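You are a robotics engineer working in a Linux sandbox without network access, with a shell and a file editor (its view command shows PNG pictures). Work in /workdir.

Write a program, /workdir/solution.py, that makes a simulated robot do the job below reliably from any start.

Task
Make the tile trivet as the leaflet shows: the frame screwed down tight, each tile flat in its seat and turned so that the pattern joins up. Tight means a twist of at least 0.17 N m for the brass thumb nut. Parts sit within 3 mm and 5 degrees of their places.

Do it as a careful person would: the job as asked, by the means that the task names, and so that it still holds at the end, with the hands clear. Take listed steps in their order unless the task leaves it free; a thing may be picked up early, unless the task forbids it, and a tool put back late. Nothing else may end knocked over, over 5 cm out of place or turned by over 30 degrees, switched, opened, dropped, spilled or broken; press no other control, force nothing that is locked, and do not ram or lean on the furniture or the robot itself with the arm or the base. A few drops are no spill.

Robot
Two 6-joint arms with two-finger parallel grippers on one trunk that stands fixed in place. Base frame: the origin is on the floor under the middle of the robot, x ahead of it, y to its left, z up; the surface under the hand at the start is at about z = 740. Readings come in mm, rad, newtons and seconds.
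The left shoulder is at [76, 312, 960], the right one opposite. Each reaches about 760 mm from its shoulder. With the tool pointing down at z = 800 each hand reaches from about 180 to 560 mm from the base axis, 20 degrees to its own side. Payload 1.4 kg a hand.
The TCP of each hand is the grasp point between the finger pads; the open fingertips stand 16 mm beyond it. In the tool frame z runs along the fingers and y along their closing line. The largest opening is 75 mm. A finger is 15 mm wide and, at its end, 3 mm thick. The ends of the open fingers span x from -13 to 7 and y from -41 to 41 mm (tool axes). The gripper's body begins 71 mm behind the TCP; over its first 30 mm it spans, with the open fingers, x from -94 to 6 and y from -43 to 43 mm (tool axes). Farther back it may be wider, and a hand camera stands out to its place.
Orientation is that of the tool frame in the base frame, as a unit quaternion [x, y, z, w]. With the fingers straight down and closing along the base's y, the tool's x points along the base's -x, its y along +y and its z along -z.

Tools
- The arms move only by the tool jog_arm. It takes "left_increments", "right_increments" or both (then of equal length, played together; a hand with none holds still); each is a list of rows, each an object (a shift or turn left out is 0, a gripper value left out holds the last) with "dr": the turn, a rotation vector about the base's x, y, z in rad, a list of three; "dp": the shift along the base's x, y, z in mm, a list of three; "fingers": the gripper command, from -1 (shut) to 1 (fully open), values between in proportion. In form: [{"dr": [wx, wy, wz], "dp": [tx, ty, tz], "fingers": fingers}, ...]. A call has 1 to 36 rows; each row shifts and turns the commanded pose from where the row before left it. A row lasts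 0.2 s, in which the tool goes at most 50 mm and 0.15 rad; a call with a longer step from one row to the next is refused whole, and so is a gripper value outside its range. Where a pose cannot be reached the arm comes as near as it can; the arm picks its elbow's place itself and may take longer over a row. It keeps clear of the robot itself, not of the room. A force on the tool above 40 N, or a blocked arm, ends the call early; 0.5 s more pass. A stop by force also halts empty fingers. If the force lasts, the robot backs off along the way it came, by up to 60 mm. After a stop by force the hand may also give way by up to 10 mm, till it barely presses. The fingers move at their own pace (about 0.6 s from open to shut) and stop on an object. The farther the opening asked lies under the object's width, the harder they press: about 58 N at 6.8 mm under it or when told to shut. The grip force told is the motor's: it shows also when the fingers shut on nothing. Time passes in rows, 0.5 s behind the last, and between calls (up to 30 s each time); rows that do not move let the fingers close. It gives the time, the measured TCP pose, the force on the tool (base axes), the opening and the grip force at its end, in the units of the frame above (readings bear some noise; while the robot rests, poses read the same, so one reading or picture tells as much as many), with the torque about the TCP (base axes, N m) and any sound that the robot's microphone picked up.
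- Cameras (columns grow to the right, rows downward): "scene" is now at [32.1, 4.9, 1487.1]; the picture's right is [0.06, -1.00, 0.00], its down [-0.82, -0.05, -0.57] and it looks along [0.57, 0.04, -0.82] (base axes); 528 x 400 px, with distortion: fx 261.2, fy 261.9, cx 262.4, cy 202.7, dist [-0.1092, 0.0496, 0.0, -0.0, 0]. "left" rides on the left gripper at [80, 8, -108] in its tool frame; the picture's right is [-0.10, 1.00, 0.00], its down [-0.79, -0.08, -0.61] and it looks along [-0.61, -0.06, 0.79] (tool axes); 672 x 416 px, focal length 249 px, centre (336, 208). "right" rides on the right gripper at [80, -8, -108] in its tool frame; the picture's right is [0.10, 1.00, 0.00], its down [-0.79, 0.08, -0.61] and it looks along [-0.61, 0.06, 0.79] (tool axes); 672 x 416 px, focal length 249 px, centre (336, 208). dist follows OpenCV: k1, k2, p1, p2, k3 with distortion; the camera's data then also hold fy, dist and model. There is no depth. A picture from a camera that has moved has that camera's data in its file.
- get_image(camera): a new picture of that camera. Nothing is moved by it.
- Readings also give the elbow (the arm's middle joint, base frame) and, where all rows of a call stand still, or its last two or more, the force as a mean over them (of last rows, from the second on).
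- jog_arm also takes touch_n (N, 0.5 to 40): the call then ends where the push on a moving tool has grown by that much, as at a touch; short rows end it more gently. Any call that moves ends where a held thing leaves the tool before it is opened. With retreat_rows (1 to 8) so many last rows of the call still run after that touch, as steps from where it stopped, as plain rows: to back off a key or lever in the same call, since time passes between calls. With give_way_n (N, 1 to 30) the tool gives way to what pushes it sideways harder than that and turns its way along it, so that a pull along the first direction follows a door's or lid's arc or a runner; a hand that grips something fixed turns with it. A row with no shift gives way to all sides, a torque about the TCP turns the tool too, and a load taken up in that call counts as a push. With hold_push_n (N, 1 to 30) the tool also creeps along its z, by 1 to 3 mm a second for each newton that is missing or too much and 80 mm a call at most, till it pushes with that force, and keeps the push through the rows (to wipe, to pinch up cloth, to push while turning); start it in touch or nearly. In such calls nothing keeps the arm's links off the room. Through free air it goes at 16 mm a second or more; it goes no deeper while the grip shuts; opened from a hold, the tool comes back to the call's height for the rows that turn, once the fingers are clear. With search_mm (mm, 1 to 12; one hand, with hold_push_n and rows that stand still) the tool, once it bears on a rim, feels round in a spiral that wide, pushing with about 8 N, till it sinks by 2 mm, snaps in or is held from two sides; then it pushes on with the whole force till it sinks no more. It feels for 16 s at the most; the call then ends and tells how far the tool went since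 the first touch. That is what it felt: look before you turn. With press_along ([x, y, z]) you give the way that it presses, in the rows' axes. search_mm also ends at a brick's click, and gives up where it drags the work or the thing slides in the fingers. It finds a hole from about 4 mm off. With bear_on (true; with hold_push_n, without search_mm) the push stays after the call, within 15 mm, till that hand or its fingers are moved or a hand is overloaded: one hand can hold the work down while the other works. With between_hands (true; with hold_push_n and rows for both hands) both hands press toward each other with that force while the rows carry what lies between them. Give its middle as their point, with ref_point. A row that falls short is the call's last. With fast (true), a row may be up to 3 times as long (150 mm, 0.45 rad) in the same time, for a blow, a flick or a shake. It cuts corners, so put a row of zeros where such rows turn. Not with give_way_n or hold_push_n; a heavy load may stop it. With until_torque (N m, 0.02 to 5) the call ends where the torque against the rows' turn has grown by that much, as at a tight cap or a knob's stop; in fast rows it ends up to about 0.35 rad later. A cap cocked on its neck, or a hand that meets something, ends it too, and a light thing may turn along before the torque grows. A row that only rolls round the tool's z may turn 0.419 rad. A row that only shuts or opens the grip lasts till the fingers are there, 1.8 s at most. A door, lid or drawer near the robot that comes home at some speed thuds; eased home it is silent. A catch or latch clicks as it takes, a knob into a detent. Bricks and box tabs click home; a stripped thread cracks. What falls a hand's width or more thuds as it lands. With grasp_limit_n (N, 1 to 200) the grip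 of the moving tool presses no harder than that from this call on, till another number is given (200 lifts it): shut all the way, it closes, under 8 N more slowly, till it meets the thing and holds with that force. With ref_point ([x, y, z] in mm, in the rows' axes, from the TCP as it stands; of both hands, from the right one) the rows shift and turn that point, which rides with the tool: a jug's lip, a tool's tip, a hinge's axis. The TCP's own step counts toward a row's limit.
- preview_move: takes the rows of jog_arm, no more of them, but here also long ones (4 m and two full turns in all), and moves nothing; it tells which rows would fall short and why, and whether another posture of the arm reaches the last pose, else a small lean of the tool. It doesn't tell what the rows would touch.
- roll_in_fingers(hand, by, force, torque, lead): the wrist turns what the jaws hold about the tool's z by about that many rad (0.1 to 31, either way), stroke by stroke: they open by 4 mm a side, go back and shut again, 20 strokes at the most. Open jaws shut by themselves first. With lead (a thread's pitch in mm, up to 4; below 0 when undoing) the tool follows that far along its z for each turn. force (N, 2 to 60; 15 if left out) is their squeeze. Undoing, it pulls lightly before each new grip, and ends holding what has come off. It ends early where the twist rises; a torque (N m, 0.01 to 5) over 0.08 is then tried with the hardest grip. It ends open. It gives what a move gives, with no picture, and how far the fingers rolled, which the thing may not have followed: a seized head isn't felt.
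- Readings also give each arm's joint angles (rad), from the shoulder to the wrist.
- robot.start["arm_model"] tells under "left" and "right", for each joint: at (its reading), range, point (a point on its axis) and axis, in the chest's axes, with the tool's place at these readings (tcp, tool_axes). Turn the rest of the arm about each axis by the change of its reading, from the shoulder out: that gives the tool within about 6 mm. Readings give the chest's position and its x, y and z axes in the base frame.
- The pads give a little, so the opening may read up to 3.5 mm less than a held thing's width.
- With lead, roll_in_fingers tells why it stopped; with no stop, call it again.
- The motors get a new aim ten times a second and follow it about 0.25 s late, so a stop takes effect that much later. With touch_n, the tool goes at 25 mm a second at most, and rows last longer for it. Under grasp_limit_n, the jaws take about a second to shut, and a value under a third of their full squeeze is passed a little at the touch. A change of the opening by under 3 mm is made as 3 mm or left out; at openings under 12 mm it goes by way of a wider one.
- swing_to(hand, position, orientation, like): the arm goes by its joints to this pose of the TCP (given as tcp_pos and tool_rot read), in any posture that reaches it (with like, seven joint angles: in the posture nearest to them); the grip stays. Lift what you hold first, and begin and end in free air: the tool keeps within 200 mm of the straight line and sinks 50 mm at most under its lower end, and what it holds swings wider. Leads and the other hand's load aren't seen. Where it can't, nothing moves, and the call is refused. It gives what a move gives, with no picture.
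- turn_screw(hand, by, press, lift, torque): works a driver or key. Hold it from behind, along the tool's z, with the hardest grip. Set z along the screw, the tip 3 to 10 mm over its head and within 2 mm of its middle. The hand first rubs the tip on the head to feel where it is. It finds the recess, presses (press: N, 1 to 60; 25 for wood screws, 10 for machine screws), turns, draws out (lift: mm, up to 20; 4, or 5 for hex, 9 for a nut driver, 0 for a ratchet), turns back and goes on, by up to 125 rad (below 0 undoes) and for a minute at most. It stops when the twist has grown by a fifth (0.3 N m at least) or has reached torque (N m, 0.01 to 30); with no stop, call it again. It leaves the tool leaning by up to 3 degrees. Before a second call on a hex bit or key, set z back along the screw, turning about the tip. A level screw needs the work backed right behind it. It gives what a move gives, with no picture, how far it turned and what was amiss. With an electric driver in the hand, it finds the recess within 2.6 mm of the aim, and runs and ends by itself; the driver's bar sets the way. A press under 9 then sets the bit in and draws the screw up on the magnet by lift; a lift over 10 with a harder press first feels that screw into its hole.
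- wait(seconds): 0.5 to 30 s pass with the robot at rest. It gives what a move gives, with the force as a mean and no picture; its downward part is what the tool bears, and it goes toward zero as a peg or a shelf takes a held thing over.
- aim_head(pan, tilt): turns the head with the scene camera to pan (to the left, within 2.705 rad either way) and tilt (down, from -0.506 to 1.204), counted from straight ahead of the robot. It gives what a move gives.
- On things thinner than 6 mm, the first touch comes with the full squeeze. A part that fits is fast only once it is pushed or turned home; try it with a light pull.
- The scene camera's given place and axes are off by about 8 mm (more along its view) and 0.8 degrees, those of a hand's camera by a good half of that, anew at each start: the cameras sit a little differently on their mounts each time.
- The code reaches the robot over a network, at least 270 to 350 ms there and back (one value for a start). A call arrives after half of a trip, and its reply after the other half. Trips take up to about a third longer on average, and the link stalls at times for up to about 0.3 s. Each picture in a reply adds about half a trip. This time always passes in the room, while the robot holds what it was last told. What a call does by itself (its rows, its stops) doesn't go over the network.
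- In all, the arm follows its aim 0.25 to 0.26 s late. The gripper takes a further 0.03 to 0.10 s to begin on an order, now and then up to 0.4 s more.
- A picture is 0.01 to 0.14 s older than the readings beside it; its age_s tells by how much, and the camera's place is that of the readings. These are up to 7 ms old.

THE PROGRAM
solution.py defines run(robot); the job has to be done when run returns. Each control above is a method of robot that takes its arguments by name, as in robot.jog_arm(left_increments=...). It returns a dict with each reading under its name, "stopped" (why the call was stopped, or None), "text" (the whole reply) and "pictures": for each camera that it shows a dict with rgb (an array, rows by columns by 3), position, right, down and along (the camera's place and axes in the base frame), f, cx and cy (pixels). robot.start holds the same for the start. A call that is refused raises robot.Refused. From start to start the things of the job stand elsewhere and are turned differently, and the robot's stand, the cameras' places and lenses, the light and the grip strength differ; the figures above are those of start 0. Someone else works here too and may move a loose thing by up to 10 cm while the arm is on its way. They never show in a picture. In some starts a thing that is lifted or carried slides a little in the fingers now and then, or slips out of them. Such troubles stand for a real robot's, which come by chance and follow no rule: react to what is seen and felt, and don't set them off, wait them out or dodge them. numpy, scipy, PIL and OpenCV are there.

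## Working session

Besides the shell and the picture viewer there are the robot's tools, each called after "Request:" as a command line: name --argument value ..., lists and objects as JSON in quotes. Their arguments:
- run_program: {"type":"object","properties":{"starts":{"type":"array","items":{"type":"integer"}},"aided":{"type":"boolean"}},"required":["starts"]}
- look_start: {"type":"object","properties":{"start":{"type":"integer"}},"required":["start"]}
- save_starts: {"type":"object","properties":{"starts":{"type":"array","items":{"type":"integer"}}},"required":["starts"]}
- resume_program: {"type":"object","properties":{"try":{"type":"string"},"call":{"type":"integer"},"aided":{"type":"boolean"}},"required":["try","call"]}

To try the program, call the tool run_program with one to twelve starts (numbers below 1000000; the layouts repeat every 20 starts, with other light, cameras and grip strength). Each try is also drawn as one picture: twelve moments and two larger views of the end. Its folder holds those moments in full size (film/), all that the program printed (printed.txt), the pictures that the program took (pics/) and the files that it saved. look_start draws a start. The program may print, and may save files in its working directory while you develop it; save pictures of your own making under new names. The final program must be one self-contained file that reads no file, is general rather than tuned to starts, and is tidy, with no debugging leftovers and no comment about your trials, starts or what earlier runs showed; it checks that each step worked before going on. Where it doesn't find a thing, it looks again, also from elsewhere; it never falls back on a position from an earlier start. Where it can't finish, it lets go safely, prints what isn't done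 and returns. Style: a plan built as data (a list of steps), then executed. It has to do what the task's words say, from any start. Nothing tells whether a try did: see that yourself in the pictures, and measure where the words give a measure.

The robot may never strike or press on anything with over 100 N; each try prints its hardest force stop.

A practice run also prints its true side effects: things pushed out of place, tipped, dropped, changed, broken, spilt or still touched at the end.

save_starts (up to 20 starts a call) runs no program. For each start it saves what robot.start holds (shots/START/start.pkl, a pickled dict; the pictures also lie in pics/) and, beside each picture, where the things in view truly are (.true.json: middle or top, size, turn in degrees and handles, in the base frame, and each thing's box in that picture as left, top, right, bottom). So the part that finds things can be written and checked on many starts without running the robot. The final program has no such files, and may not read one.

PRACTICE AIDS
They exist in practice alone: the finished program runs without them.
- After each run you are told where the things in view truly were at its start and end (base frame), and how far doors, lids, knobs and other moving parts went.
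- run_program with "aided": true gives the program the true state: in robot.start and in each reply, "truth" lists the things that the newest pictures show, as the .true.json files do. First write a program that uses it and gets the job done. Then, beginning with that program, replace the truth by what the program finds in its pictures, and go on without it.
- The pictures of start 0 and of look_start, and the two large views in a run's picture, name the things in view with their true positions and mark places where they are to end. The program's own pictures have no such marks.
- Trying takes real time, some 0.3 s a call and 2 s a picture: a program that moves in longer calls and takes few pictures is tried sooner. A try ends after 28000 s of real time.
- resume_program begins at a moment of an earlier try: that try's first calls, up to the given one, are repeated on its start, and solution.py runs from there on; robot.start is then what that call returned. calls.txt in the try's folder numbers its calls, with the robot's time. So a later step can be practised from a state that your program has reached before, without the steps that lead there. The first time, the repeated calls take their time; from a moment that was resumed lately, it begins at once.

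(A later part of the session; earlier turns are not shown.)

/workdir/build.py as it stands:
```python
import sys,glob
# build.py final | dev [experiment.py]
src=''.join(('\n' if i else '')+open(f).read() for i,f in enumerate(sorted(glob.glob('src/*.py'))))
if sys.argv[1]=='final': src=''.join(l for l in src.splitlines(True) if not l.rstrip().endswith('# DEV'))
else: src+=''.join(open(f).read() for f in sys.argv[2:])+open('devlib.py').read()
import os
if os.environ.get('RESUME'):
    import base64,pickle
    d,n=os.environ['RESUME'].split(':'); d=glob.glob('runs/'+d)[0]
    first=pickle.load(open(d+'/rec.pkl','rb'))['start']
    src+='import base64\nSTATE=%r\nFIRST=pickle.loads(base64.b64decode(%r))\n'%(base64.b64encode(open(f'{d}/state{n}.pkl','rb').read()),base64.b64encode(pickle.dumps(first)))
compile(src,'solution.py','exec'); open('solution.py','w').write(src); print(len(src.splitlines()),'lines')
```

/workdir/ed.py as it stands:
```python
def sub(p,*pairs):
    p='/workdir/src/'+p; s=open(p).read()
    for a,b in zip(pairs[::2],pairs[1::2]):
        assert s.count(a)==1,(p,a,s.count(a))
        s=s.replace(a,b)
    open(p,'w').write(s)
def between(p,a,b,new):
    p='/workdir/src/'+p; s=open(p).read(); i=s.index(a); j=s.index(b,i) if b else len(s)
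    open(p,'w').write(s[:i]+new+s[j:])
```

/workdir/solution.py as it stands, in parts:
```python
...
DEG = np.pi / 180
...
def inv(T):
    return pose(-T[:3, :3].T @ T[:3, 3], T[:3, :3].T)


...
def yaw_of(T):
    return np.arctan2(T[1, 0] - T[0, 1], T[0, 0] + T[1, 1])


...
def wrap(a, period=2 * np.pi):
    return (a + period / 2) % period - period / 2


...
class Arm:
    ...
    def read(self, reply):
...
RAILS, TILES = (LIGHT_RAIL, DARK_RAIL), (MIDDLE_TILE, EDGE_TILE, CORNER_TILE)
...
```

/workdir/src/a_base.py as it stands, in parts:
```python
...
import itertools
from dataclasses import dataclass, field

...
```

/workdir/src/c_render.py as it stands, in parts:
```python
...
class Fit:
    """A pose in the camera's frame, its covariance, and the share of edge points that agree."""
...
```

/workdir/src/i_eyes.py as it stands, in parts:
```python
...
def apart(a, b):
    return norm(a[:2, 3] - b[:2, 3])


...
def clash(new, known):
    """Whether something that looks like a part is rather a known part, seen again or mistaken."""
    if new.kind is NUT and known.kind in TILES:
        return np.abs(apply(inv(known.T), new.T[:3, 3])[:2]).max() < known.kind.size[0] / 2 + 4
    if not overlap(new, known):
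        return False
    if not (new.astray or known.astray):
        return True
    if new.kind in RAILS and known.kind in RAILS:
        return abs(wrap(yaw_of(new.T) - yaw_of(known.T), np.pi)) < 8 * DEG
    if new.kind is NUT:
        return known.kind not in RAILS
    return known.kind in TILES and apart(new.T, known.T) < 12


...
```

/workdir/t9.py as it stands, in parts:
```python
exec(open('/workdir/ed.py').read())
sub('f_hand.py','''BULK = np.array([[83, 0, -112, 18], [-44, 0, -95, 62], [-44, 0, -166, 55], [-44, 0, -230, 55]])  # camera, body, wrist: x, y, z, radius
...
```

```bash
cd /workdir && cat src/c_render.py
```

```text
# ---------------------------------------------------------------- drawing models and fitting them to pictures

MAT, WOOD = (150, 155, 165), (170, 145, 115)


@dataclass
class Face:
    points: np.ndarray
    normal: np.ndarray
    colour: np.ndarray
    texture: np.ndarray = None


def hull_faces(points, colour, side_shade=0.55, top=None, texture=None):
    """The faces of the convex body round the points; the upward one may have its own look."""
    points = np.asarray(points, float)
    planes, faces = [], []
    for plane in ConvexHull(points).equations:
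        if any(norm(plane - other) < 1e-4 for other in planes):
            continue
        planes.append(plane)
        n = plane[:3]
        ring = points[np.abs(points @ n + plane[3]) < 1e-4]
        d = ring - ring.mean(0)
        ring = ring[np.argsort(np.arctan2(d @ np.cross(n, d[0]), d @ d[0]))]
        shade = side_shade + (1 - side_shade) * max(n[2], 0)
        is_top = n[2] > 0.999
        look = np.array(top if is_top and top is not None else colour, np.float32) * shade
        faces.append(Face(ring, n, look, texture if is_top else None))
    return faces


def box(xs, ys, zs, colour, **look):
    return hull_faces(list(itertools.product(xs, ys, zs)), colour, **look)


def circle(x, y, z, radius, count=16):
    a = np.arange(count) * 2 * np.pi / count
    return np.c_[x + radius * np.cos(a), y + radius * np.sin(a), np.full(count, z)]


def lathe(x, y, profile, colour, count=16, **look):
    return hull_faces(np.vstack([circle(x, y, z, r, count) for r, z in profile]), colour, **look)


def placed(T, faces):
    """The faces of a model, carried into another frame."""
    return [Face(apply(T, f.points), T[:3, :3] @ f.normal, f.colour,
                 None if f.texture is None else (f.texture[0], T @ f.texture[1])) for f in faces]


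@dataclass
class View:
    """A picture without lens distortion; camera is where the readings put it."""
    rgb: np.ndarray
    K: np.ndarray
    camera: np.ndarray
    clear: np.ndarray

    def project(self, points):
        p = np.asarray(points) @ self.K.T
        return p[..., :2] / np.maximum(p[..., 2:], 1e-3)

    def rays(self, pixels):
        pixels = np.asarray(pixels, float)
        return np.concatenate([pixels, np.ones(pixels.shape[:-1] + (1,))], -1) @ np.linalg.inv(self.K).T

    def crop(self, left, top, right, bottom, scale=1):
        """A part of the picture, made smaller by a whole factor."""
        h, w = self.clear.shape
        left, top = int(np.clip(left, 0, w - 8 * scale)), int(np.clip(top, 0, h - 8 * scale))
        cols = max(8, (int(min(right, w)) - left) // scale)
        rows = max(8, (int(min(bottom, h)) - top) // scale)
        part = np.s_[top:top + rows * scale, left:left + cols * scale]
        K = rescaled(self.K - [[0, 0, left], [0, 0, top], [0, 0, 0]], 1 / scale)
        rgb = cv2.resize(self.rgb[part], (cols, rows), interpolation=cv2.INTER_AREA)
        clear = cv2.resize(self.clear[part].astype(np.float32), (cols, rows), interpolation=cv2.INTER_AREA)
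        return View(rgb, K, self.camera, clear > 0.99)


def rescaled(K, factor):
    return np.array([[factor, 0, (factor - 1) / 2], [0, factor, (factor - 1) / 2], [0, 0, 1]]) @ K


def make_view(picture):
    K = np.array([[picture["f"], 0, picture["cx"]], [0, picture.get("fy", picture["f"]), picture["cy"]], [0, 0, 1]])
    rgb = np.asarray(picture["rgb"], np.float32)
    if picture.get("dist") is not None:
        rgb = cv2.undistort(rgb, K, np.asarray(picture["dist"], float))
    axes = np.column_stack([picture["right"], picture["down"], picture["along"]])
    camera = pose(picture["position"], Rotation.from_matrix(axes).as_matrix())
    return View(rgb, K, camera, np.ones(rgb.shape[:2], bool))


def clip_near(points, near=12.0):
    if points[:, 2].min() >= near:
        return points
    kept = []
    for a, b in zip(points, np.roll(points, -1, 0)):
        if a[2] >= near:
            kept.append(a)
        if (a[2] >= near) != (b[2] >= near):
            kept.append(a + (b - a) * (near - a[2]) / (b[2] - a[2]))
    return np.array(kept).reshape(-1, 3)


def render(view, bodies, fine, background):
    """Draws (pose in the camera's frame, faces) pairs.

    Gives the picture, and at fine times its size the inverse depth and the index of the body.
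    """
    h, w = view.clear.shape
    K = rescaled(view.K, fine)
    K_inv = np.linalg.inv(K)
    size = np.array([w * fine, h * fine])
    nearness = np.zeros(size[::-1], np.float32)
    label = np.zeros(size[::-1], np.int16)
    colours, owners, textured = [np.float32(background)], [-1], []
    for index, (T, faces) in enumerate(bodies):
        R, t = T[:3, :3], T[:3, 3]
        eye = -R.T @ t
        for face in faces:
            offset = face.normal @ (face.points[0] - eye)
            if offset > -0.05:
                continue
            points = clip_near(face.points @ R.T + t)
            if len(points) < 3:
                continue
            pixels = points @ K[:2].T / points[:, 2:]
            low = np.maximum(np.floor(pixels.min(0)), 0).astype(int)
            high = np.minimum(np.ceil(pixels.max(0)) + 1, size).astype(int)
            if (high <= low).any():
                continue
            part = np.s_[low[1]:high[1], low[0]:high[0]]
            u = np.arange(low[0], high[0], dtype=np.float32)
            v = np.arange(low[1], high[1], dtype=np.float32)[:, None]
            inside = convex_mask(pixels, u, v)
            a, b, c = np.float32(R @ face.normal @ K_inv / offset)
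            near = a * u + (b * v + c)
            inside &= near > nearness[part]
            np.copyto(nearness[part], near, where=inside)
            np.copyto(label[part], len(colours), where=inside)
            if face.texture is not None:
                textured.append((len(colours), part, low, face.texture[0], T @ face.texture[1]))
            colours.append(face.colour)
            owners.append(index)
    image = np.take(np.array(colours).clip(0, 255).astype(np.uint8), label, axis=0)
    for number, part, low, bitmap, T in textured:
        H = (K - [[0, 0, low[0]], [0, 0, low[1]], [0, 0, 0]]) @ T[:3, [0, 1, 3]]
        inside = label[part] == number
        drawn = cv2.warpPerspective(bitmap, H, inside.shape[::-1], borderMode=cv2.BORDER_REPLICATE)
        np.copyto(image[part], drawn, where=inside[..., None])
    image = cv2.resize(image, (w, h), interpolation=cv2.INTER_AREA).astype(np.float32)
    return image, nearness, np.take(np.array(owners, np.int8), label)


def convex_mask(corners, u, v):
    """Which pixels of the grid (u across, v down) lie in the convex polygon."""
    step = np.concatenate([corners[1:], corners[:1]]) - corners
    dv = np.where(np.abs(step[:, 1]) < 1e-9, 1e-9, step[:, 1])
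    t = (v - corners[:, 1]) / dv
    crossing = corners[:, 0] + t * step[:, 0]
    hit = (t >= 0) & (t <= 1)
    first = np.where(hit, crossing, np.inf).min(1, keepdims=True).astype(np.float32)
    last = np.where(hit, crossing, -np.inf).max(1, keepdims=True).astype(np.float32)
    return (u >= first) & (u <= last)


OPPONENT = np.float32([[0.33, 0.33, 0.33], [0.6, 0, -0.6], [-0.4, 0.8, -0.4]])


def opponent(rgb, blur):
    return cv2.GaussianBlur(cv2.transform(rgb, OPPONENT), (0, 0), blur)


def profiles(image, centres, normals, reach):
    """Slope of the colour along each normal, in steps of half a pixel."""
    steps = np.arange(-2 * reach - 1, 2 * reach + 2) * 0.5
    grid = (centres[:, None] + steps[:, None] * normals[:, None]).astype(np.float32)
    values = cv2.remap(image, grid, None, cv2.INTER_CUBIC, borderMode=cv2.BORDER_REPLICATE)
    return values[:, 2:] - values[:, :-2]


def edge_samples(drawn, spacing):
    """Points on the edges of a drawn picture, with the edges' normals."""
    gx = cv2.Sobel(drawn, cv2.CV_32F, 1, 0, scale=0.125)
    gy = cv2.Sobel(drawn, cv2.CV_32F, 0, 1, scale=0.125)
    ones = np.ones((1, 3), np.float32)
    xx, xy, yy = (cv2.transform(m, ones) for m in (gx * gx, gx * gy, gy * gy))
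    energy = xx + yy
    h, w = (np.array(energy.shape) // spacing) * spacing
    cells = energy[:h, :w].reshape(h // spacing, spacing, w // spacing, spacing).swapaxes(1, 2)
    cells = cells.reshape(h // spacing, w // spacing, -1)
    row, col = np.nonzero(cells.max(2) > 16)
    best = cells[row, col].argmax(1)
    v, u = row * spacing + best // spacing, col * spacing + best % spacing
    crest = energy[v, u] > 0.6 * cv2.dilate(energy, np.ones((3, 3)))[v, u]
    xx, xy, yy = (cv2.GaussianBlur(m, (0, 0), 1.2)[v, u] for m in (xx, xy, yy))
    straight = np.hypot(xx - yy, 2 * xy) > 0.6 * (xx + yy)
    angle = 0.5 * np.arctan2(2 * xy, xx - yy)
    keep = crest & straight
    return np.c_[u, v][keep].astype(float), np.c_[np.cos(angle), np.sin(angle)][keep]


def look_up(image, pixels):
    h, w = image.shape[:2]
    index = np.rint(pixels).astype(int)
    return image[np.clip(index[..., 1], 0, h - 1), np.clip(index[..., 0], 0, w - 1)]


def match_profiles(drawn, seen, centres, normals, outline, reach, half=3):
    """For each edge point the three best shifts along its normal, and how well they match.

    On the outline, where the ground's colour isn't known, a step to any colour counts nearly as much.
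    """
    window = np.exp(-0.5 * (np.arange(-2 * half, 2 * half + 1) * 0.5 / (0.6 * half)) ** 2).astype(np.float32)
    model = profiles(drawn, centres, normals, half)
    real = profiles(seen, centres, normals, half + reach)
    weighted = model * window[:, None]
    slides = sliding_window_view(real, len(window), axis=1)
    dot = np.einsum("nkcs,nsc->nk", slides, weighted)
    shape = np.einsum("nsc,nc->ns", weighted, model[:, 2 * half]) / (np.linalg.norm(model[:, 2 * half], axis=1)[:, None] + 1e-6)
    dot = np.maximum(dot, 0.87 * outline[:, None] * np.linalg.norm(np.einsum("nkcs,ns->nkc", slides, shape), axis=2))
    power = sliding_window_view((real ** 2).sum(2), len(window), axis=1) @ window
    own = (model * weighted).sum((1, 2))[:, None]
    score = dot / np.sqrt(own * (power + 0.02 * own + 8))
    before, at, after = score[:, :-2], score[:, 1:-1], score[:, 2:]
    peaks = np.where((at >= before) & (at > after), at, 0)
    order = np.argsort(-peaks, axis=1)[:, :3]
    before, at, after, peaks = (np.take_along_axis(m, order, 1) for m in (before, at, after, peaks))
    between = 0.5 * (before - after) / np.minimum(before - 2 * at + after, -1e-6)
    return (order + 1 + np.clip(between, -0.5, 0.5)) * 0.5 - reach, np.maximum(peaks, 0)


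@dataclass
class Edges:
    """Edge points of a model (camera frame) and where the picture shows such edges."""
    pixels: np.ndarray
    normals: np.ndarray
    points: np.ndarray
    shifts: np.ndarray
    scores: np.ndarray


def find_edges(view, T, faces, others, reach, fine, background, spacing, lowest):
    drawn, nearness, owner = render(view, [(T, faces)] + list(others), fine, background)
    drawn = opponent(drawn, 0.9)
    pixels, normals = edge_samples(drawn, spacing)
    sides = (pixels[:, None] + np.array([-1.5, 0, 1.5])[:, None] * normals[:, None] + 0.5) * fine - 0.5
    near = look_up(nearness, sides)
    front = near.argmax(1)[:, None]
    owners = look_up(owner, sides)
    mine = np.take_along_axis(owners, front, 1)[:, 0] == 0
    clear = cv2.erode(view.clear.astype(np.uint8), np.ones((5, 5)), borderValue=0)
    points = view.rays(pixels) / np.maximum(near.max(1), 1e-6)[:, None]
    keep = mine & (look_up(clear, pixels) > 0) & (apply(inv(T), points)[:, 2] > lowest)
    if keep.sum() < 8:
        return None
    pixels, normals, points = pixels[keep], normals[keep], points[keep]
    shifts, scores = match_profiles(drawn, opponent(view.rgb, 0.6), pixels, normals, owners[keep].any(1), reach)
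    scores = scores * (look_up(clear, pixels[:, None] + shifts[..., None] * normals[:, None]) > 0)
    return Edges(pixels, normals, points, shifts, scores)


def edge_jacobian(view, points, normals, origin):
    """Pixels along each normal for a shift of the body and a turn about its origin."""
    z = points[:, 2:]
    g = normals * [view.K[0, 0], view.K[1, 1]]
    g = np.c_[g, -(g * points[:, :2] / z).sum(1)] / z
    return np.c_[g, np.cross(points - origin, g)]


@dataclass
class Fit:
    """A pose in the camera's frame, its covariance, and the share of edge points that agree."""
    T: np.ndarray
    cov: np.ndarray
    agree: float = 0.0
    count: int = 0
    points: np.ndarray = None
    hits: np.ndarray = None

    def spread(self, point=(0, 0, 0)):
        """Standard deviation (mm) of a point of the body, in its worst direction."""
        J = np.c_[np.eye(3), np.cross(self.T[:3, :3] @ np.asarray(point, float), np.eye(3))]
        return float(np.sqrt(np.linalg.eigvalsh(J @ self.cov @ J.T)[-1]))


def solve_edges(view, edges, T, expected, prior, reach):
    """The pose that agrees with most matched edges; prior is the information about expected."""
    local = apply(inv(T), edges.points)
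    quality = edges.scores ** 4
    trust = min(1.0, (30 / len(local)) ** 0.5) / 0.45 ** 2
    for width in np.geomspace(max(reach * 0.6, 0.8), 0.6, 10):
        points = apply(T, local)
        slid = ((view.project(points) - edges.pixels) * edges.normals).sum(1)
        error = edges.shifts - slid[:, None]
        weight = quality * np.exp(-0.5 * (error / width) ** 2)
        weight /= weight.sum(1, keepdims=True) + 0.15
        J = edge_jacobian(view, points, edges.normals, T[:3, 3])
        scale = trust * (0.6 / width) ** 2
        information = scale * (J.T * weight.sum(1)) @ J + prior
        pull = scale * J.T @ (weight * error).sum(1) + prior @ gap(expected, T)
        T = moved(T, np.linalg.solve(information, pull))
    hits = ((np.abs(error) < 1.0) & (edges.scores > 0.6)).any(1)
    return Fit(T, np.linalg.inv(information), float(hits.mean()), len(hits), local, hits)


def extent(view, T, faces, margin):
    points = apply(T, np.vstack([f.points for f in faces]))
    if points[:, 2].min() < 12:
        return 0, 0, view.clear.shape[1], view.clear.shape[0]
    pixels = view.project(points)
    return (*(pixels.min(0) - margin), *(pixels.max(0) + margin))


def loose_prior(mm, degrees):
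    return np.diag(1 / np.r_[np.full(3, mm), np.full(3, degrees * DEG)] ** 2)


def fit(view, T, faces, prior, passes, others=(), fixed_to_it=(), background=MAT, expected=None, lowest=-np.inf):
    """Moves a model (pose T in the camera's frame) till its edges lie on the picture's.

    Each pass gives the factor by which the picture is made smaller and the reach in its pixels.
    At full size, edges below the model's height lowest are left out: shadows pass for them too easily.
    """
    expected = T if expected is None else expected
    result = Fit(T, np.linalg.inv(prior))
    for number, (scale, reach) in enumerate(passes):
        part = view.crop(*extent(view, result.T, faces, (reach + 6) * scale), scale)
        fine = 3 if number == len(passes) - 1 else 2
        spacing = 3 if part.clear.size > 6000 else 2
        carried = result.T @ inv(T)
        around = list(others) + [(carried @ place, shape) for place, shape in fixed_to_it]
        edges = find_edges(part, result.T, faces, around, reach, fine, background, spacing, lowest if scale == 1 else -np.inf)
        if edges is None:
            return Fit(T, np.linalg.inv(prior))
        result = solve_edges(part, edges, result.T, expected, prior, reach)
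    return result


def features(rgb, clear):
    """Colour edges of like strength whatever the light."""
    image = opponent(np.log(rgb + 25), 0.8) * np.float32([0.6, 1, 1])
    g = np.dstack([cv2.Sobel(image, cv2.CV_32F, 1, 0, scale=0.125), cv2.Sobel(image, cv2.CV_32F, 0, 1, scale=0.125)])
    g /= np.sqrt((g ** 2).sum(2, keepdims=True) + 0.03 ** 2)
    return g * cv2.erode(clear.astype(np.uint8), np.ones((3, 3)))[..., None]


def correlate(image, template):
    return sum(cv2.matchTemplate(np.ascontiguousarray(image[..., c:c + 3]), np.ascontiguousarray(template[..., c:c + 3]),
                                 cv2.TM_CCORR) for c in (0, 3))


def search(view, T, faces, reach, scale, spins=(0,), background=MAT):
    """Swings a model about the camera to where, within reach pixels, it looks most like the picture."""
    part = view.crop(*extent(view, T, faces, reach + 4 * scale), scale)
    pad = reach // scale
    seen = np.pad(features(part.rgb, part.clear), ((pad, pad), (pad, pad), (0, 0)))
    best = (-1, T)
    for spin in spins:
        trial = T @ turn(z=spin)
        drawn, _, owner = render(part, [(trial, faces)], 2, background)
        if owner.max() < 0:
            continue
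        template = features(drawn, np.ones_like(part.clear))
        score = correlate(seen, template) / ((template ** 2).sum() + 1e-6)
        v, u = np.unravel_index(score.argmax(), score.shape)
        if score[v, u] > best[0]:
            centre = np.argwhere(owner == 0).mean(0)[::-1] / 2
            a, b = (r / norm(r) for r in part.rays([centre, centre + [u - pad, v - pad]]))
            best = (score[v, u], turn(*np.cross(a, b)) @ trial)
    return best[1]
```

```bash
cd /workdir && cat src/d_models.py src/e_spot.py; cat devlib.py; tail -3 mock16.out
```

```text
# ---------------------------------------------------------------- what the things look like (mm)

PLYWOOD, RIB, STEEL = (222, 200, 150), (200, 195, 190), (185, 185, 195)
PINE, WALNUT, BRASS, RUBBER = (215, 170, 110), (118, 74, 64), (140, 100, 25), (35, 32, 32)
WHITE, YELLOW, BLUE = (230, 230, 228), (225, 185, 35), (45, 70, 160)
GREEN, RED, CLAY = (65, 135, 80), (185, 65, 45), (135, 65, 40)

TABLE_Z, MAT_Z, BOARD_Z = 740.0, 748.0, 757.0
BOARD_HALF, PITCH, RIB_HEIGHT = 103.0, 53.2, 2.8
STUD, STUD_HEIGHT = 91.0, 21.0
MAT_X, MAT_Y = (-121, 200), (-444, 444)  # from the base's middle, as are the two battens of the rack
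BATTENS_X, BATTENS_Y, BATTEN_TOP = ((-55, -45), (45, 55)), (-354, -150), 755.0
WALL_Y = 585.0  # the wall at the table's left end, less some room
SIGNS = list(itertools.product((-1, 1), repeat=2))


def board_faces():
    """The base in its jig, with the origin in the middle of its top."""
    half, low = BOARD_HALF, MAT_Z - BOARD_Z
    faces = box((-half, half), (-half, half), (low, 0), PLYWOOD, side_shade=0.5)
    for s in (-1, 1):
        across, along = (s * PITCH / 2 - 0.9, s * PITCH / 2 + 0.9), (-71.5, 71.5)
        faces += box(across, along, (0, RIB_HEIGHT), RIB, side_shade=0.4)
        faces += box(along, across, (0, RIB_HEIGHT), RIB, side_shade=0.4)
        faces += box((-14, 14), (s * half, s * (half + 9.5)), (low, low + 6), PINE)
    for a, b in SIGNS:
        faces += lathe(a * STUD, b * STUD, [(2.9, 0), (2.9, STUD_HEIGHT - 1.5), (2.1, STUD_HEIGHT)], STEEL, 12, side_shade=0.8)
        faces += box((a * half, a * (half + 9.5)), (b * 46, b * 74), (low, low + 6), PINE)
    return faces


def rail_faces(colour, lap):
    faces = box((-78.35, 78.35), (-12, 12), (-5.1, 5.3), colour)
    for s in (-1, 1):
        faces += box((s * 78.35, s * BOARD_HALF), (-12, 12), lap, colour)
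        faces.append(Face(circle(s * STUD, 0, lap[1] + 0.05, 3.6), np.array([0, 0, 1.0]), np.float32(colour) * 0.3))
    return faces


def nut_faces():
    faces = lathe(0, 0, [(11.75, -3), (11.75, 7.2), (11, 8)], BRASS, 24, side_shade=1)
    faces += lathe(0, 0, [(7.4, -8), (7.4, -3)], BRASS, side_shade=1)
    return faces + [Face(circle(0, 0, -8.05, 3.1), np.array([0, 0, -1.0]), np.float32(RUBBER))]


def tile_glaze(name, per_mm=8):
    """A tile's pattern as a bitmap, and where that lies. Outward is +x, for a corner tile +x +y."""
    image = np.zeros((52 * per_mm, 52 * per_mm, 3), np.uint8)

    def fill(outline, colour, drawn_round):
        points = [np.int32(np.rint(((outline[:, :2] + 26) * per_mm - 0.5) * 16))]
        cv2.fillPoly(image, points, colour, cv2.LINE_AA, 4)
        if drawn_round:
            cv2.polylines(image, points, True, (90, 80, 60), 1, cv2.LINE_AA, 4)

    def disc(centre, radius, colour, drawn_round=False):
        fill(circle(*centre, 0, radius, 180), colour, drawn_round)

    def leaf(centre, angle, first, last, width, colour):
        t = np.linspace(0, 1, 40)
        half = np.c_[first + (last - first) * t, width * np.sin(np.pi * t), 0 * t]
        fill(apply(shift(*centre) @ turn(z=angle), np.r_[half, half[::-1] * [1, -1, 1]]), colour, True)

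    if name == "middle tile":
        image[:] = WHITE
        disc((0, 0), 24.6, GREEN)
        for quarter in np.arange(4) * np.pi / 2:
            leaf((0, 0), quarter, 3.5, 22.1, 4.2, WHITE)
            leaf((0, 0), quarter + np.pi / 4, 5, 17.7, 2.55, WHITE)
        disc((0, 0), 4.5, YELLOW)
    else:
        hub = (-52, -52 if name == "corner tile" else 0)
        image[:] = BLUE
        for radius, colour in ((74.9, WHITE), (71.3, YELLOW), (32.7, WHITE)):
            disc(hub, radius, colour, radius < 74)
        if name == "edge tile":
            leaf((0, 0), 0, -18.8, 17.1, 8.2, WHITE)
            disc((8.5, 0), 3.9, RED)
        else:
            leaf(hub, np.pi / 4, 36.7, 73.1, 12, BLUE)
            leaf(hub, np.pi / 4, 78.2, 107.2, 5.8, WHITE)
    return image, shift(0.5 / per_mm - 26, 0.5 / per_mm - 26, 6) @ np.diag([1 / per_mm, 1 / per_mm, 1, 1])


def tile_faces(name):
    cut = 1.5 if name == "middle tile" else 0
    corners = {(a * x, b * y, z) for a, b in SIGNS for x, y in ((25, 25 - cut), (25 - cut, 25)) for z in (-5.55, 6)}
    return hull_faces(sorted(corners), CLAY, texture=tile_glaze(name))


def finger_points(opening):
    """For each finger the corners of its lower and of its upper half, in the tool's frame."""
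    sections = [(16, -5, 0, 1.92, 1.92), (-12.9, -31.5, 0.73, 3, 7.36), (-57, -69.4, 2.85, 10, 25.76)]
    rings = [np.array([[far, inner, z], [far, thin, z], [6, thick, z], [6, inner, z]]) for z, far, inner, thin, thick in sections]
    return [(np.r_[a, b] + [0, opening / 2, 0]) * [1, s, 1] for s in (-1, 1) for a, b in zip(rings, rings[1:])]


def finger_faces(opening):
    return [face for points in finger_points(opening) for face in hull_faces(points, RUBBER, side_shade=1)]


@dataclass(eq=False)
class Kind:
    """A kind of part, with the origin in its middle; it looks the same when turned by period."""
    name: str
    size: tuple
    period: float
    faces: list
    count: int


LIGHT_RAIL = Kind("light rail", (206, 24, 11), np.pi, rail_faces(PINE, (-5.1, 0)), 2)
DARK_RAIL = Kind("dark rail", (206, 24, 11), np.pi, rail_faces(WALNUT, (0.1, 5.3)), 2)
NUT = Kind("thumb nut", (24, 24, 16), 15 * DEG, nut_faces(), 4)
MIDDLE_TILE = Kind("middle tile", (50, 50, 12), np.pi / 2, tile_faces("middle tile"), 1)
EDGE_TILE = Kind("edge tile", (50, 50, 12), 2 * np.pi, tile_faces("edge tile"), 4)
CORNER_TILE = Kind("corner tile", (50, 50, 12), 2 * np.pi, tile_faces("corner tile"), 4)
RAILS, TILES = (LIGHT_RAIL, DARK_RAIL), (MIDDLE_TILE, EDGE_TILE, CORNER_TILE)
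BOARD = Kind("base", (206, 206, 0), 0, board_faces(), 1)

# ---------------------------------------------------------------- finding things anywhere in a picture

SURROUND = (160, 150, 140)  # between the mat's grey and the table's wood


def tones(rgb, blur):
    return opponent(np.log(rgb + 25), blur) * np.float32([0.7, 1, 1.5])


def from_above(view, camera, z, low, high, step):
    """The picture laid out on the level z: x runs down the rows, y along the columns."""
    x, y = (np.arange(a, b, step) for a, b in zip(low, high))
    points = apply(inv(camera), np.stack(np.broadcast_arrays(x[:, None], y, z), -1))
    pixels = view.project(points).astype(np.float32)
    clear = cv2.remap(view.clear.astype(np.uint8), pixels, None, cv2.INTER_NEAREST) * (points[..., 2] > 20)
    return cv2.remap(view.rgb, pixels, None, cv2.INTER_LINEAR), clear > 0


@functools.cache
def templates(kind, step, border=6.0):
    """A thing from straight above at many turns: turn, tones, its own mask and that with a border."""
    reach = int((np.hypot(*kind.size[:2]) / 2 + 2 * border) / step)
    height, size = 5000.0, 2 * reach + 1
    K = np.array([[height / step, 0, reach], [0, height / step, reach], [0, 0, 1]])
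    camera = pose((0, 0, height), [[0, 1, 0], [1, 0, 0], [0, 0, -1]])
    view = View(None, K, camera, np.ones((size, size), bool))
    angles = np.arange(0, kind.period - 1e-6, (4 if kind in RAILS else 15) * DEG)
    made = []
    for angle in np.arange(-20, 21, 4) * DEG if kind is BOARD else angles:
        drawn, _, owner = render(view, [(inv(camera) @ turn(z=angle), kind.faces)], 3, SURROUND)
        outside = cv2.distanceTransform((owner[1::3, 1::3] < 0).astype(np.uint8), cv2.DIST_L2, 3) * step
        made.append((angle, tones(drawn, 1.1), np.float32(outside == 0), np.float32(outside <= border)))
    return made


def edge_strength(rgb, blur):
    image = opponent(np.log(rgb + 25), blur) * np.float32([0.6, 1, 1])
    energy = sum((cv2.Sobel(image, cv2.CV_32F, *order, scale=0.125) ** 2).sum(2) for order in ((1, 0), (0, 1)))
    return np.sqrt(energy / (energy + 0.06 ** 2))


def nut_likeness(view, found, others):
    """How well a nut's rims and hole are where a fit has them: its outline is much the same from either end."""
    part = view.crop(*extent(view, found.T, NUT.faces, 6))
    marked = [Face(face.points, face.normal, np.full(3, 120 + 70 * round(face.normal[2]))) for face in NUT.faces[:-1]]
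    marked.append(Face(NUT.faces[-1].points, NUT.faces[-1].normal, np.full(3, 255)))
    drawn, _, owner = render(part, [(found.T, marked)] + others, 3, (0, 0, 0))
    drawn *= cv2.resize(np.float32(owner == 0), drawn.shape[1::-1], interpolation=cv2.INTER_AREA)[..., None]
    body = np.uint8(owner[1::3, 1::3] == 0)
    near, inside = ((change(body, np.ones((3, 3))) > 0) & part.clear for change in (cv2.dilate, cv2.erode))
    if inside.sum() < 30:
        return 0.0
    rims = np.corrcoef(edge_strength(drawn, 0.8)[near], edge_strength(part.rgb, 0.6)[near])[0, 1]
    red = part.rgb[inside][:, 0]
    hole = np.mean(red < 0.55 * np.percentile(red, 25)) - np.mean(drawn[inside][:, 0] > 230)
    return float(np.nan_to_num(rims)) + 0.6 * found.agree - 5 * min(abs(hole), 0.05)


def spot(view, camera, kind, z, low, high, count):
    """The likeliest places of a thing whose top is near the level z, as (score, pose) pairs."""
    step = 4.0 if kind is BOARD else 3.0 if kind in RAILS else 2.0
    rgb, clear = from_above(view, camera, z, low, high, step)
    seen = tones(rgb, 0.7)
    channels = cv2.split(seen)
    squares, hidden = (seen ** 2).sum(2), 1 - clear.astype(np.float32)
    best, best_angle = np.zeros((2,) + clear.shape, np.float32)

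    def total(image, kernel):
        return cv2.filter2D(image, -1, kernel, borderType=cv2.BORDER_REPLICATE)

    for angle, model, body, mask in templates(kind, step):
        area = mask.sum()
        pattern = (model - (model * mask[..., None]).sum((0, 1)) / area) * mask[..., None]
        own = (pattern ** 2).sum()
        dot = sum(total(a, b) for a, b in zip(channels, cv2.split(pattern)))
        power = total(squares, mask) - (total(seen, mask) ** 2).sum(2) / area
        hue = (total(seen, body) - (model * body[..., None]).sum((0, 1)) * np.float32([1, 0.88, 0.7])) / body.sum()
        score = dot / np.sqrt(own * (np.maximum(power, 0) + 0.15 * own))
        score *= np.exp(-((hue / np.float32([0.8, 0.4, 0.4])) ** 2).sum(2)) * (1 - total(hidden, mask) / area)
        best_angle[score > best] = angle
        best = np.maximum(best, score)
    found = []
    for _ in range(count):
        row, col = np.unravel_index(best.argmax(), best.shape)
        T = shift(low[0] + row * step, low[1] + col * step, z - kind.size[2] / 2) @ turn(z=best_angle[row, col])
        found.append((float(best[row, col]), T))
        cv2.circle(best, (int(col), int(row)), int(0.9 * kind.size[1] / step), 0.0, -1)
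    return found

import pickle, time, traceback
np.set_printoptions(precision=1,suppress=True,linewidth=200)
class Rec:
    """dev only: records calls"""
    me=None
    def __init__(s,r): s.r=r; s.start=r.start; s.Refused=r.Refused; s.calls=[]; s.t=0; s.n=0; s.truth=r.start.get('truth'); s.lines=[]; s.traces=[]; s.moves=[]; Rec.me=s
    def __getattr__(s,name):
        def f(**k):
            try: o=getattr(s.r,name)(**k)
            except s.Refused as e: s.calls.append((name,k,str(e))); log('REFUSED',name,str(e)[:200]); raise
            s.n+=1; s.t=o.get('time_s',s.t)
            if o.get('pictures') and 'truth' in o: s.truth=o['truth']
            if o.get('stopped'): log('STOPPED',o['stopped'])
            c=dict(o)
            if o.get('pictures'): c['pictures']={n:{a:b for a,b in p.items() if a!='rgb'} for n,p in o['pictures'].items()}
            s.calls.append((name,k,c))
            return o
        return f
    def save(s):
        open('log.txt','w').write('\n'.join(s.lines)+'\n')
        st=dict(s.start); st['pictures']={n:{a:b for a,b in p.items() if a!='rgb'} for n,p in st['pictures'].items()}
        pickle.dump(dict(start=st,calls=s.calls,traces=s.traces,moves=s.moves),open('rec.pkl','wb'))
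def log(*a):
    r=Rec.me
    if r: r.lines.append(f'{r.n:4d} {r.t:5.0f} '+' '.join(str(x) for x in a))
def show(d):
    d=np.array(d,float); d[3:]/=DEG
    return '['+' '.join(f'{x:.1f}' for x in d[:3])+(' | '+' '.join(f'{x:.1f}' for x in d[3:]) if len(d)>3 else '')+']'
def trace(hand,view,what,f):
    r=Rec.me
    if r: r.traces.append(dict(n=r.n,hand=hand.name,what=what,T=f.T,cov=f.cov,agree=f.agree,px=None if f.points is None else view.project(apply(f.T,f.points)).astype(np.float16),hits=f.hits,q=hand.q,camera=view.camera,mount=hand.mount,opening=hand.opening))
    if f.agree<.6: log('  weak',what,round(f.agree,2),f.count)
def describe(m):
    if m.hand is None: return 'NONE'
    t=m.grip.tool; side=np.arcsin(t[2,1])/DEG; lean=np.arctan2(-t[2,0],-t[2,2])/DEG
    return f"{m.hand.name} lean{lean:.0f} side{side:.0f} az{yaw_of(m.start@t@FINGERS_DOWN)/DEG:.0f} tip{apply(t,TIP)}"+(' rough' if m.grip.rough else '')+(' final' if m.final else f' to {m.end[:2,3]}')+f" cost{m.cost:.1f}"
_send=Arm.send
def _logged(self,c,*a,**k):
    q0=self.q.copy(); e=self.boost.copy(); _send(self,c,*a,**k)
    if Rec.me: Rec.me.moves.append((Rec.me.n,self.name,q0,np.array(c),self.q.copy(),e))
Arm.send=_logged
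_run=run
def run(robot):
    r=Rec(robot); t0=time.process_time()
    try: (globals().get('experiment') or _run)(r)
    except Exception: log(traceback.format_exc()); print(traceback.format_exc()[-700:])
    finally: log('cpu',round(time.process_time()-t0)); r.save(); print('calls',r.n,'time',r.t,'cpu',round(time.process_time()-t0))
KINDS={k.name:k for k in (LIGHT_RAIL,DARK_RAIL,NUT)+TILES}
def checkpoint(job,tag=''):
    r=Rec.me; log('CHECKPOINT',r.n,tag)
    st=dict(board=job.board,scene_camera=job.scene_camera,parts=[(p.kind.name,p.T,p.seat.name if p.seat else None,p.failures,p.astray) for p in job.parts],
      hands=[dict({k:v for k,v in vars(h).items() if k not in('robot','reply','held','sightings')},held=job.parts.index(h.held) if h.held else None) for h in job.hands])
    pickle.dump(st,open(f'state{r.n}.pkl','wb'))
def restore(job):
    import base64
    st=pickle.loads(base64.b64decode(STATE)); seats={s.name:s for s in SEATS}
    job.board,job.scene_camera=st['board'],st['scene_camera']
    job.parts=[Part(KINDS[k],T,seats.get(s),*f) for k,T,s,*f in st['parts']]; job.surveyed=True
    for h,d in zip(job.hands,st['hands']):
        vars(h).update(d); h.held=None if d['held'] is None else job.parts[d['held']]
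def resumed(cls,robot):
    full=dict(FIRST); full.update({k:v for k,v in robot.start.items() if k!='pictures'}); robot.start=full
    for p in full['pictures'].values(): p['rgb']=np.zeros((4,4,3))
    job=cls(robot); restore(job); return job
def truth_near(T):
    r=Rec.me
    if not r or not r.truth or not any('base' not in t['name'] and 'board' not in t['name'] for t in r.truth): return ''
    t=min((t for t in r.truth if 'base' not in t['name'] and 'board' not in t['name']),key=lambda t:norm(np.array(t['centre'])-T[:3,3]+[8,8,0]))
    return f"true {t['name'][:6]} {t['centre']} yaw{t['yaw']} tilt{t['tilt']}"
```

```bash
cd /workdir; tail -3 mock16.out
```

```text
(no output)
```

```bash
cd /workdir && grep -h -A1 -E "felt|then" runs/033_start6[12]/log.txt | grep -E "felt|then" | awk '{ if ($3=="then" || $5>0.08) print }' | head -60; ls runs | tail -14; cat runs/033_start61/printed.txt
```

```text
 491   903   felt 0.38 0.29 [4.7, -3.6, -1.8] 22.4
 497   912   felt 0.45 0.36 [5.6, -4.0, -1.4] 22.4
 698  1324   felt 0.21 0.11 [4.1, -0.1, -0.2] 22.4
 699  1326      then 0.22
 705  1336   felt 0.37 0.27 [4.0, -0.9, 0.5] 22.8
 823  1653   felt 0.43 0.36 [3.4, -2.8, -1.4] 22.4
 829  1662   felt 0.42 0.34 [3.7, -3.0, -1.5] 22.4
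 983  2040   felt 0.29 0.24 [-1.7, -2.2, 0.8] 22.4
 984  2042      then 0.38
 990  2052   felt 0.32 0.26 [-2.4, -1.7, 1.0] 22.4
 559  1271   felt 0.25 0.19 [5.0, -2.5, 0.2] 22.4
 560  1274      then 0.25
 566  1283   felt 0.31 0.24 [4.5, -2.6, 0.1] 22.7
 789  1756   felt 0.38 0.29 [4.4, -0.2, 1.5] 22.7
 795  1765   felt 0.4 0.3 [3.6, 1.4, 0.1] 22.4
 935  2140   felt 0.42 0.38 [-3.6, 0.5, 1.3] 22.4
 941  2149   felt 0.4 0.35 [-3.0, 0.4, 1.0] 22.4
1135  2656   felt 0.37 0.3 [-3.8, -3.3, 2.1] 22.4
1141  2666   felt 0.36 0.29 [-1.4, -2.7, 0.0] 22.4
032_start52
032_start56
033_start61
033_start62
033_start64
033_start66
033_start67
033_start68
033_start70
033_start71
033_start72
033_start76
033_start77
033_start79
The trivet is made.
calls 1295 time 2644.1 cpu 162
```

```bash
cd /workdir && cat > /tmp/e.py <<'EOF'
exec(open('/workdir/ed.py').read())
sub('c_render.py','''    count: int = 0
    points: np.ndarray = None
    hits: np.ndarray = None

    def spread(self, point=(0, 0, 0)):
        """Standard deviation (mm) of a point of the body, in its worst direction."""
        J = np.c_[np.eye(3), np.cross(self.T[:3, :3] @ np.asarray(point, float), np.eye(3))]
        return float(np.sqrt(np.linalg.eigvalsh(J @ self.cov @ J.T)[-1]))
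''','''    count: int = 0  # DEV
    points: np.ndarray = None  # DEV
    hits: np.ndarray = None  # DEV
''','''    return Fit(T, np.linalg.inv(information), float(hits.mean()), len(hits), local, hits)
''','''    return Fit(T, np.linalg.inv(information), float(hits.mean()), len(hits), local, hits)  # DEV
    return Fit(T, np.linalg.inv(information), float(hits.mean()))
''')
sub('i_eyes.py','''    return known.kind in TILES and apart(new.T, known.T) < 12
''','''    return known.kind in TILES and apart(new.T, known.T) < 12 and abs(wrap(yaw_of(new.T) - yaw_of(known.T), np.pi / 2)) < 16 * DEG
''')
EOF
python3 /tmp/e.py && python3 build.py final && cat > unused.py <<'EOF'
import ast,collections,re
src=open('solution.py').read(); t=ast.parse(src)
defs=[]; 
for n in ast.walk(t):
    if isinstance(n,(ast.FunctionDef,ast.ClassDef)): defs.append(n.name)
for n in t.body:
    if isinstance(n,ast.Assign):
        for x in ast.walk(n):
            if isinstance(x,ast.Name) and isinstance(x.ctx,ast.Store): defs.append(x.id)
    if isinstance(n,(ast.Import,ast.ImportFrom)): defs+=[a.asname or a.name for a in n.names]
used=collections.Counter()
for n in ast.walk(t):
    if isinstance(n,ast.Name) and isinstance(n.ctx,ast.Load): used[n.id]+=1
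    if isinstance(n,ast.Attribute) and isinstance(n.ctx,ast.Load): used[n.attr]+=1
print('unused',[d for d in defs if not used[d]])
for f in ast.walk(t):
    if isinstance(f,ast.FunctionDef):
        st={x.id for x in ast.walk(f) if isinstance(x,ast.Name) and isinstance(x.ctx,ast.Store)}|{a.arg for a in f.args.args}
        ld={x.id for x in ast.walk(f) if isinstance(x,ast.Name) and isinstance(x.ctx,ast.Load)}
        u=st-ld-{'_','self'}
        if u: print(f.name,u)
print('attrs',{n.attr for n in ast.walk(t) if isinstance(n,ast.Attribute) and isinstance(n.ctx,ast.Store) and not used[n.attr]})
import builtins
known=set(defs)|set(dir(builtins))|{x.id for x in ast.walk(t) if isinstance(x,ast.Name) and isinstance(x.ctx,ast.Store)}|{a.arg for x in ast.walk(t) if isinstance(x,ast.arguments) for a in x.args+x.kwonlyargs+[y for y in (x.vararg,x.kwarg) if y]}
print('undefined',{x.id for x in ast.walk(t) if isinstance(x,ast.Name)}-known)
print('long',[(i+1,len(l)) for i,l in enumerate(src.splitlines()) if len(l)>135])
EOF
python3 unused.py; tail -3 mock16.out
```

```text
2396 lines
unused ['run', 'field']
confirmed {'score'}
attrs set()
undefined {'trouble'}
long [(1281, 138), (1362, 136), (1396, 137), (1613, 139), (1627, 138), (1968, 138), (1985, 140), (2073, 137), (2155, 143)]
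```

```bash
cd /workdir && cat > /tmp/e.py <<'EOF'
exec(open('/workdir/ed.py').read())
sub('a_base.py','from dataclasses import dataclass, field','from dataclasses import dataclass')
EOF
python3 /tmp/e.py && python3 build.py final >/dev/null && awk 'length>135 {print NR": "$0}' solution.py; tail -3 mock16.out; tail -3 mock/16/log.txt
```

```text
1281:     return max(((hand, pose(stud[:3, 3]) @ turn(z=bearing(hand.name, stud[:, 3])) @ tool) for hand in hands for tool in tools), key=worth)
1362:     return Seat(name, DARK_RAIL, shift(0, y * STUD, LAP), [Gate(0, 0, STUD_HEIGHT - LAP, 0.7), Gate(0, 0.4 * y, LAP, 0.9, 1.2, (0, 0))])
1396: VIEWPOINTS = ((0, 20, 80, 125), (0, 12, 0, 85), (50, 22, 4, 85), (45, 42, -6, 80), (0, 42, -30, 70), (-45, 42, -6, 80), (-50, 22, 4, 85))
1613:             return fit(view, start, faces, prior, passes, loose, [(start @ T, shape) for T, shape in nuts], expected=expected, lowest=-2.5)
1627:         return [(board, BOARD.faces + MAT_FACES)] + [(board @ inv(self.board) @ other.T, other.kind.faces) for other in self.fitted(part)]
1968:             return min((best_move(self.hands, part.kind, here, stop) for stop in stops), key=lambda move: move.cost, default=Move(np.inf))
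1985:             if part.kind not in RAILS and part.T[0, 3] > self.board[0, 3] and cheapest(part.kind, self.ways_to_take(part, later)) > STRETCH:
2073:         """Lowers the held part through a narrow place, shoving and swaying it where it bears on the rim; tells whether it is through."""
2155:             slants = [shift(z=4) @ turn(x=x * DEG, y=y * DEG / (4 if kind in RAILS else 1)) for x, y in ((10, 0), (-10, 0), (0, 10), (0, -10))]
1173  2674   pressing 1.1 [('left', 33, [-0.53, 0.9, 1.38, 0.29, -0.0, 0.0])]
1175  2677   seated [0.1 0.1 0.0 | 0.2 -0.0 0.0] height 0.1 0.93 
1175  2677 CHECKPOINT lay the right tile 367
```

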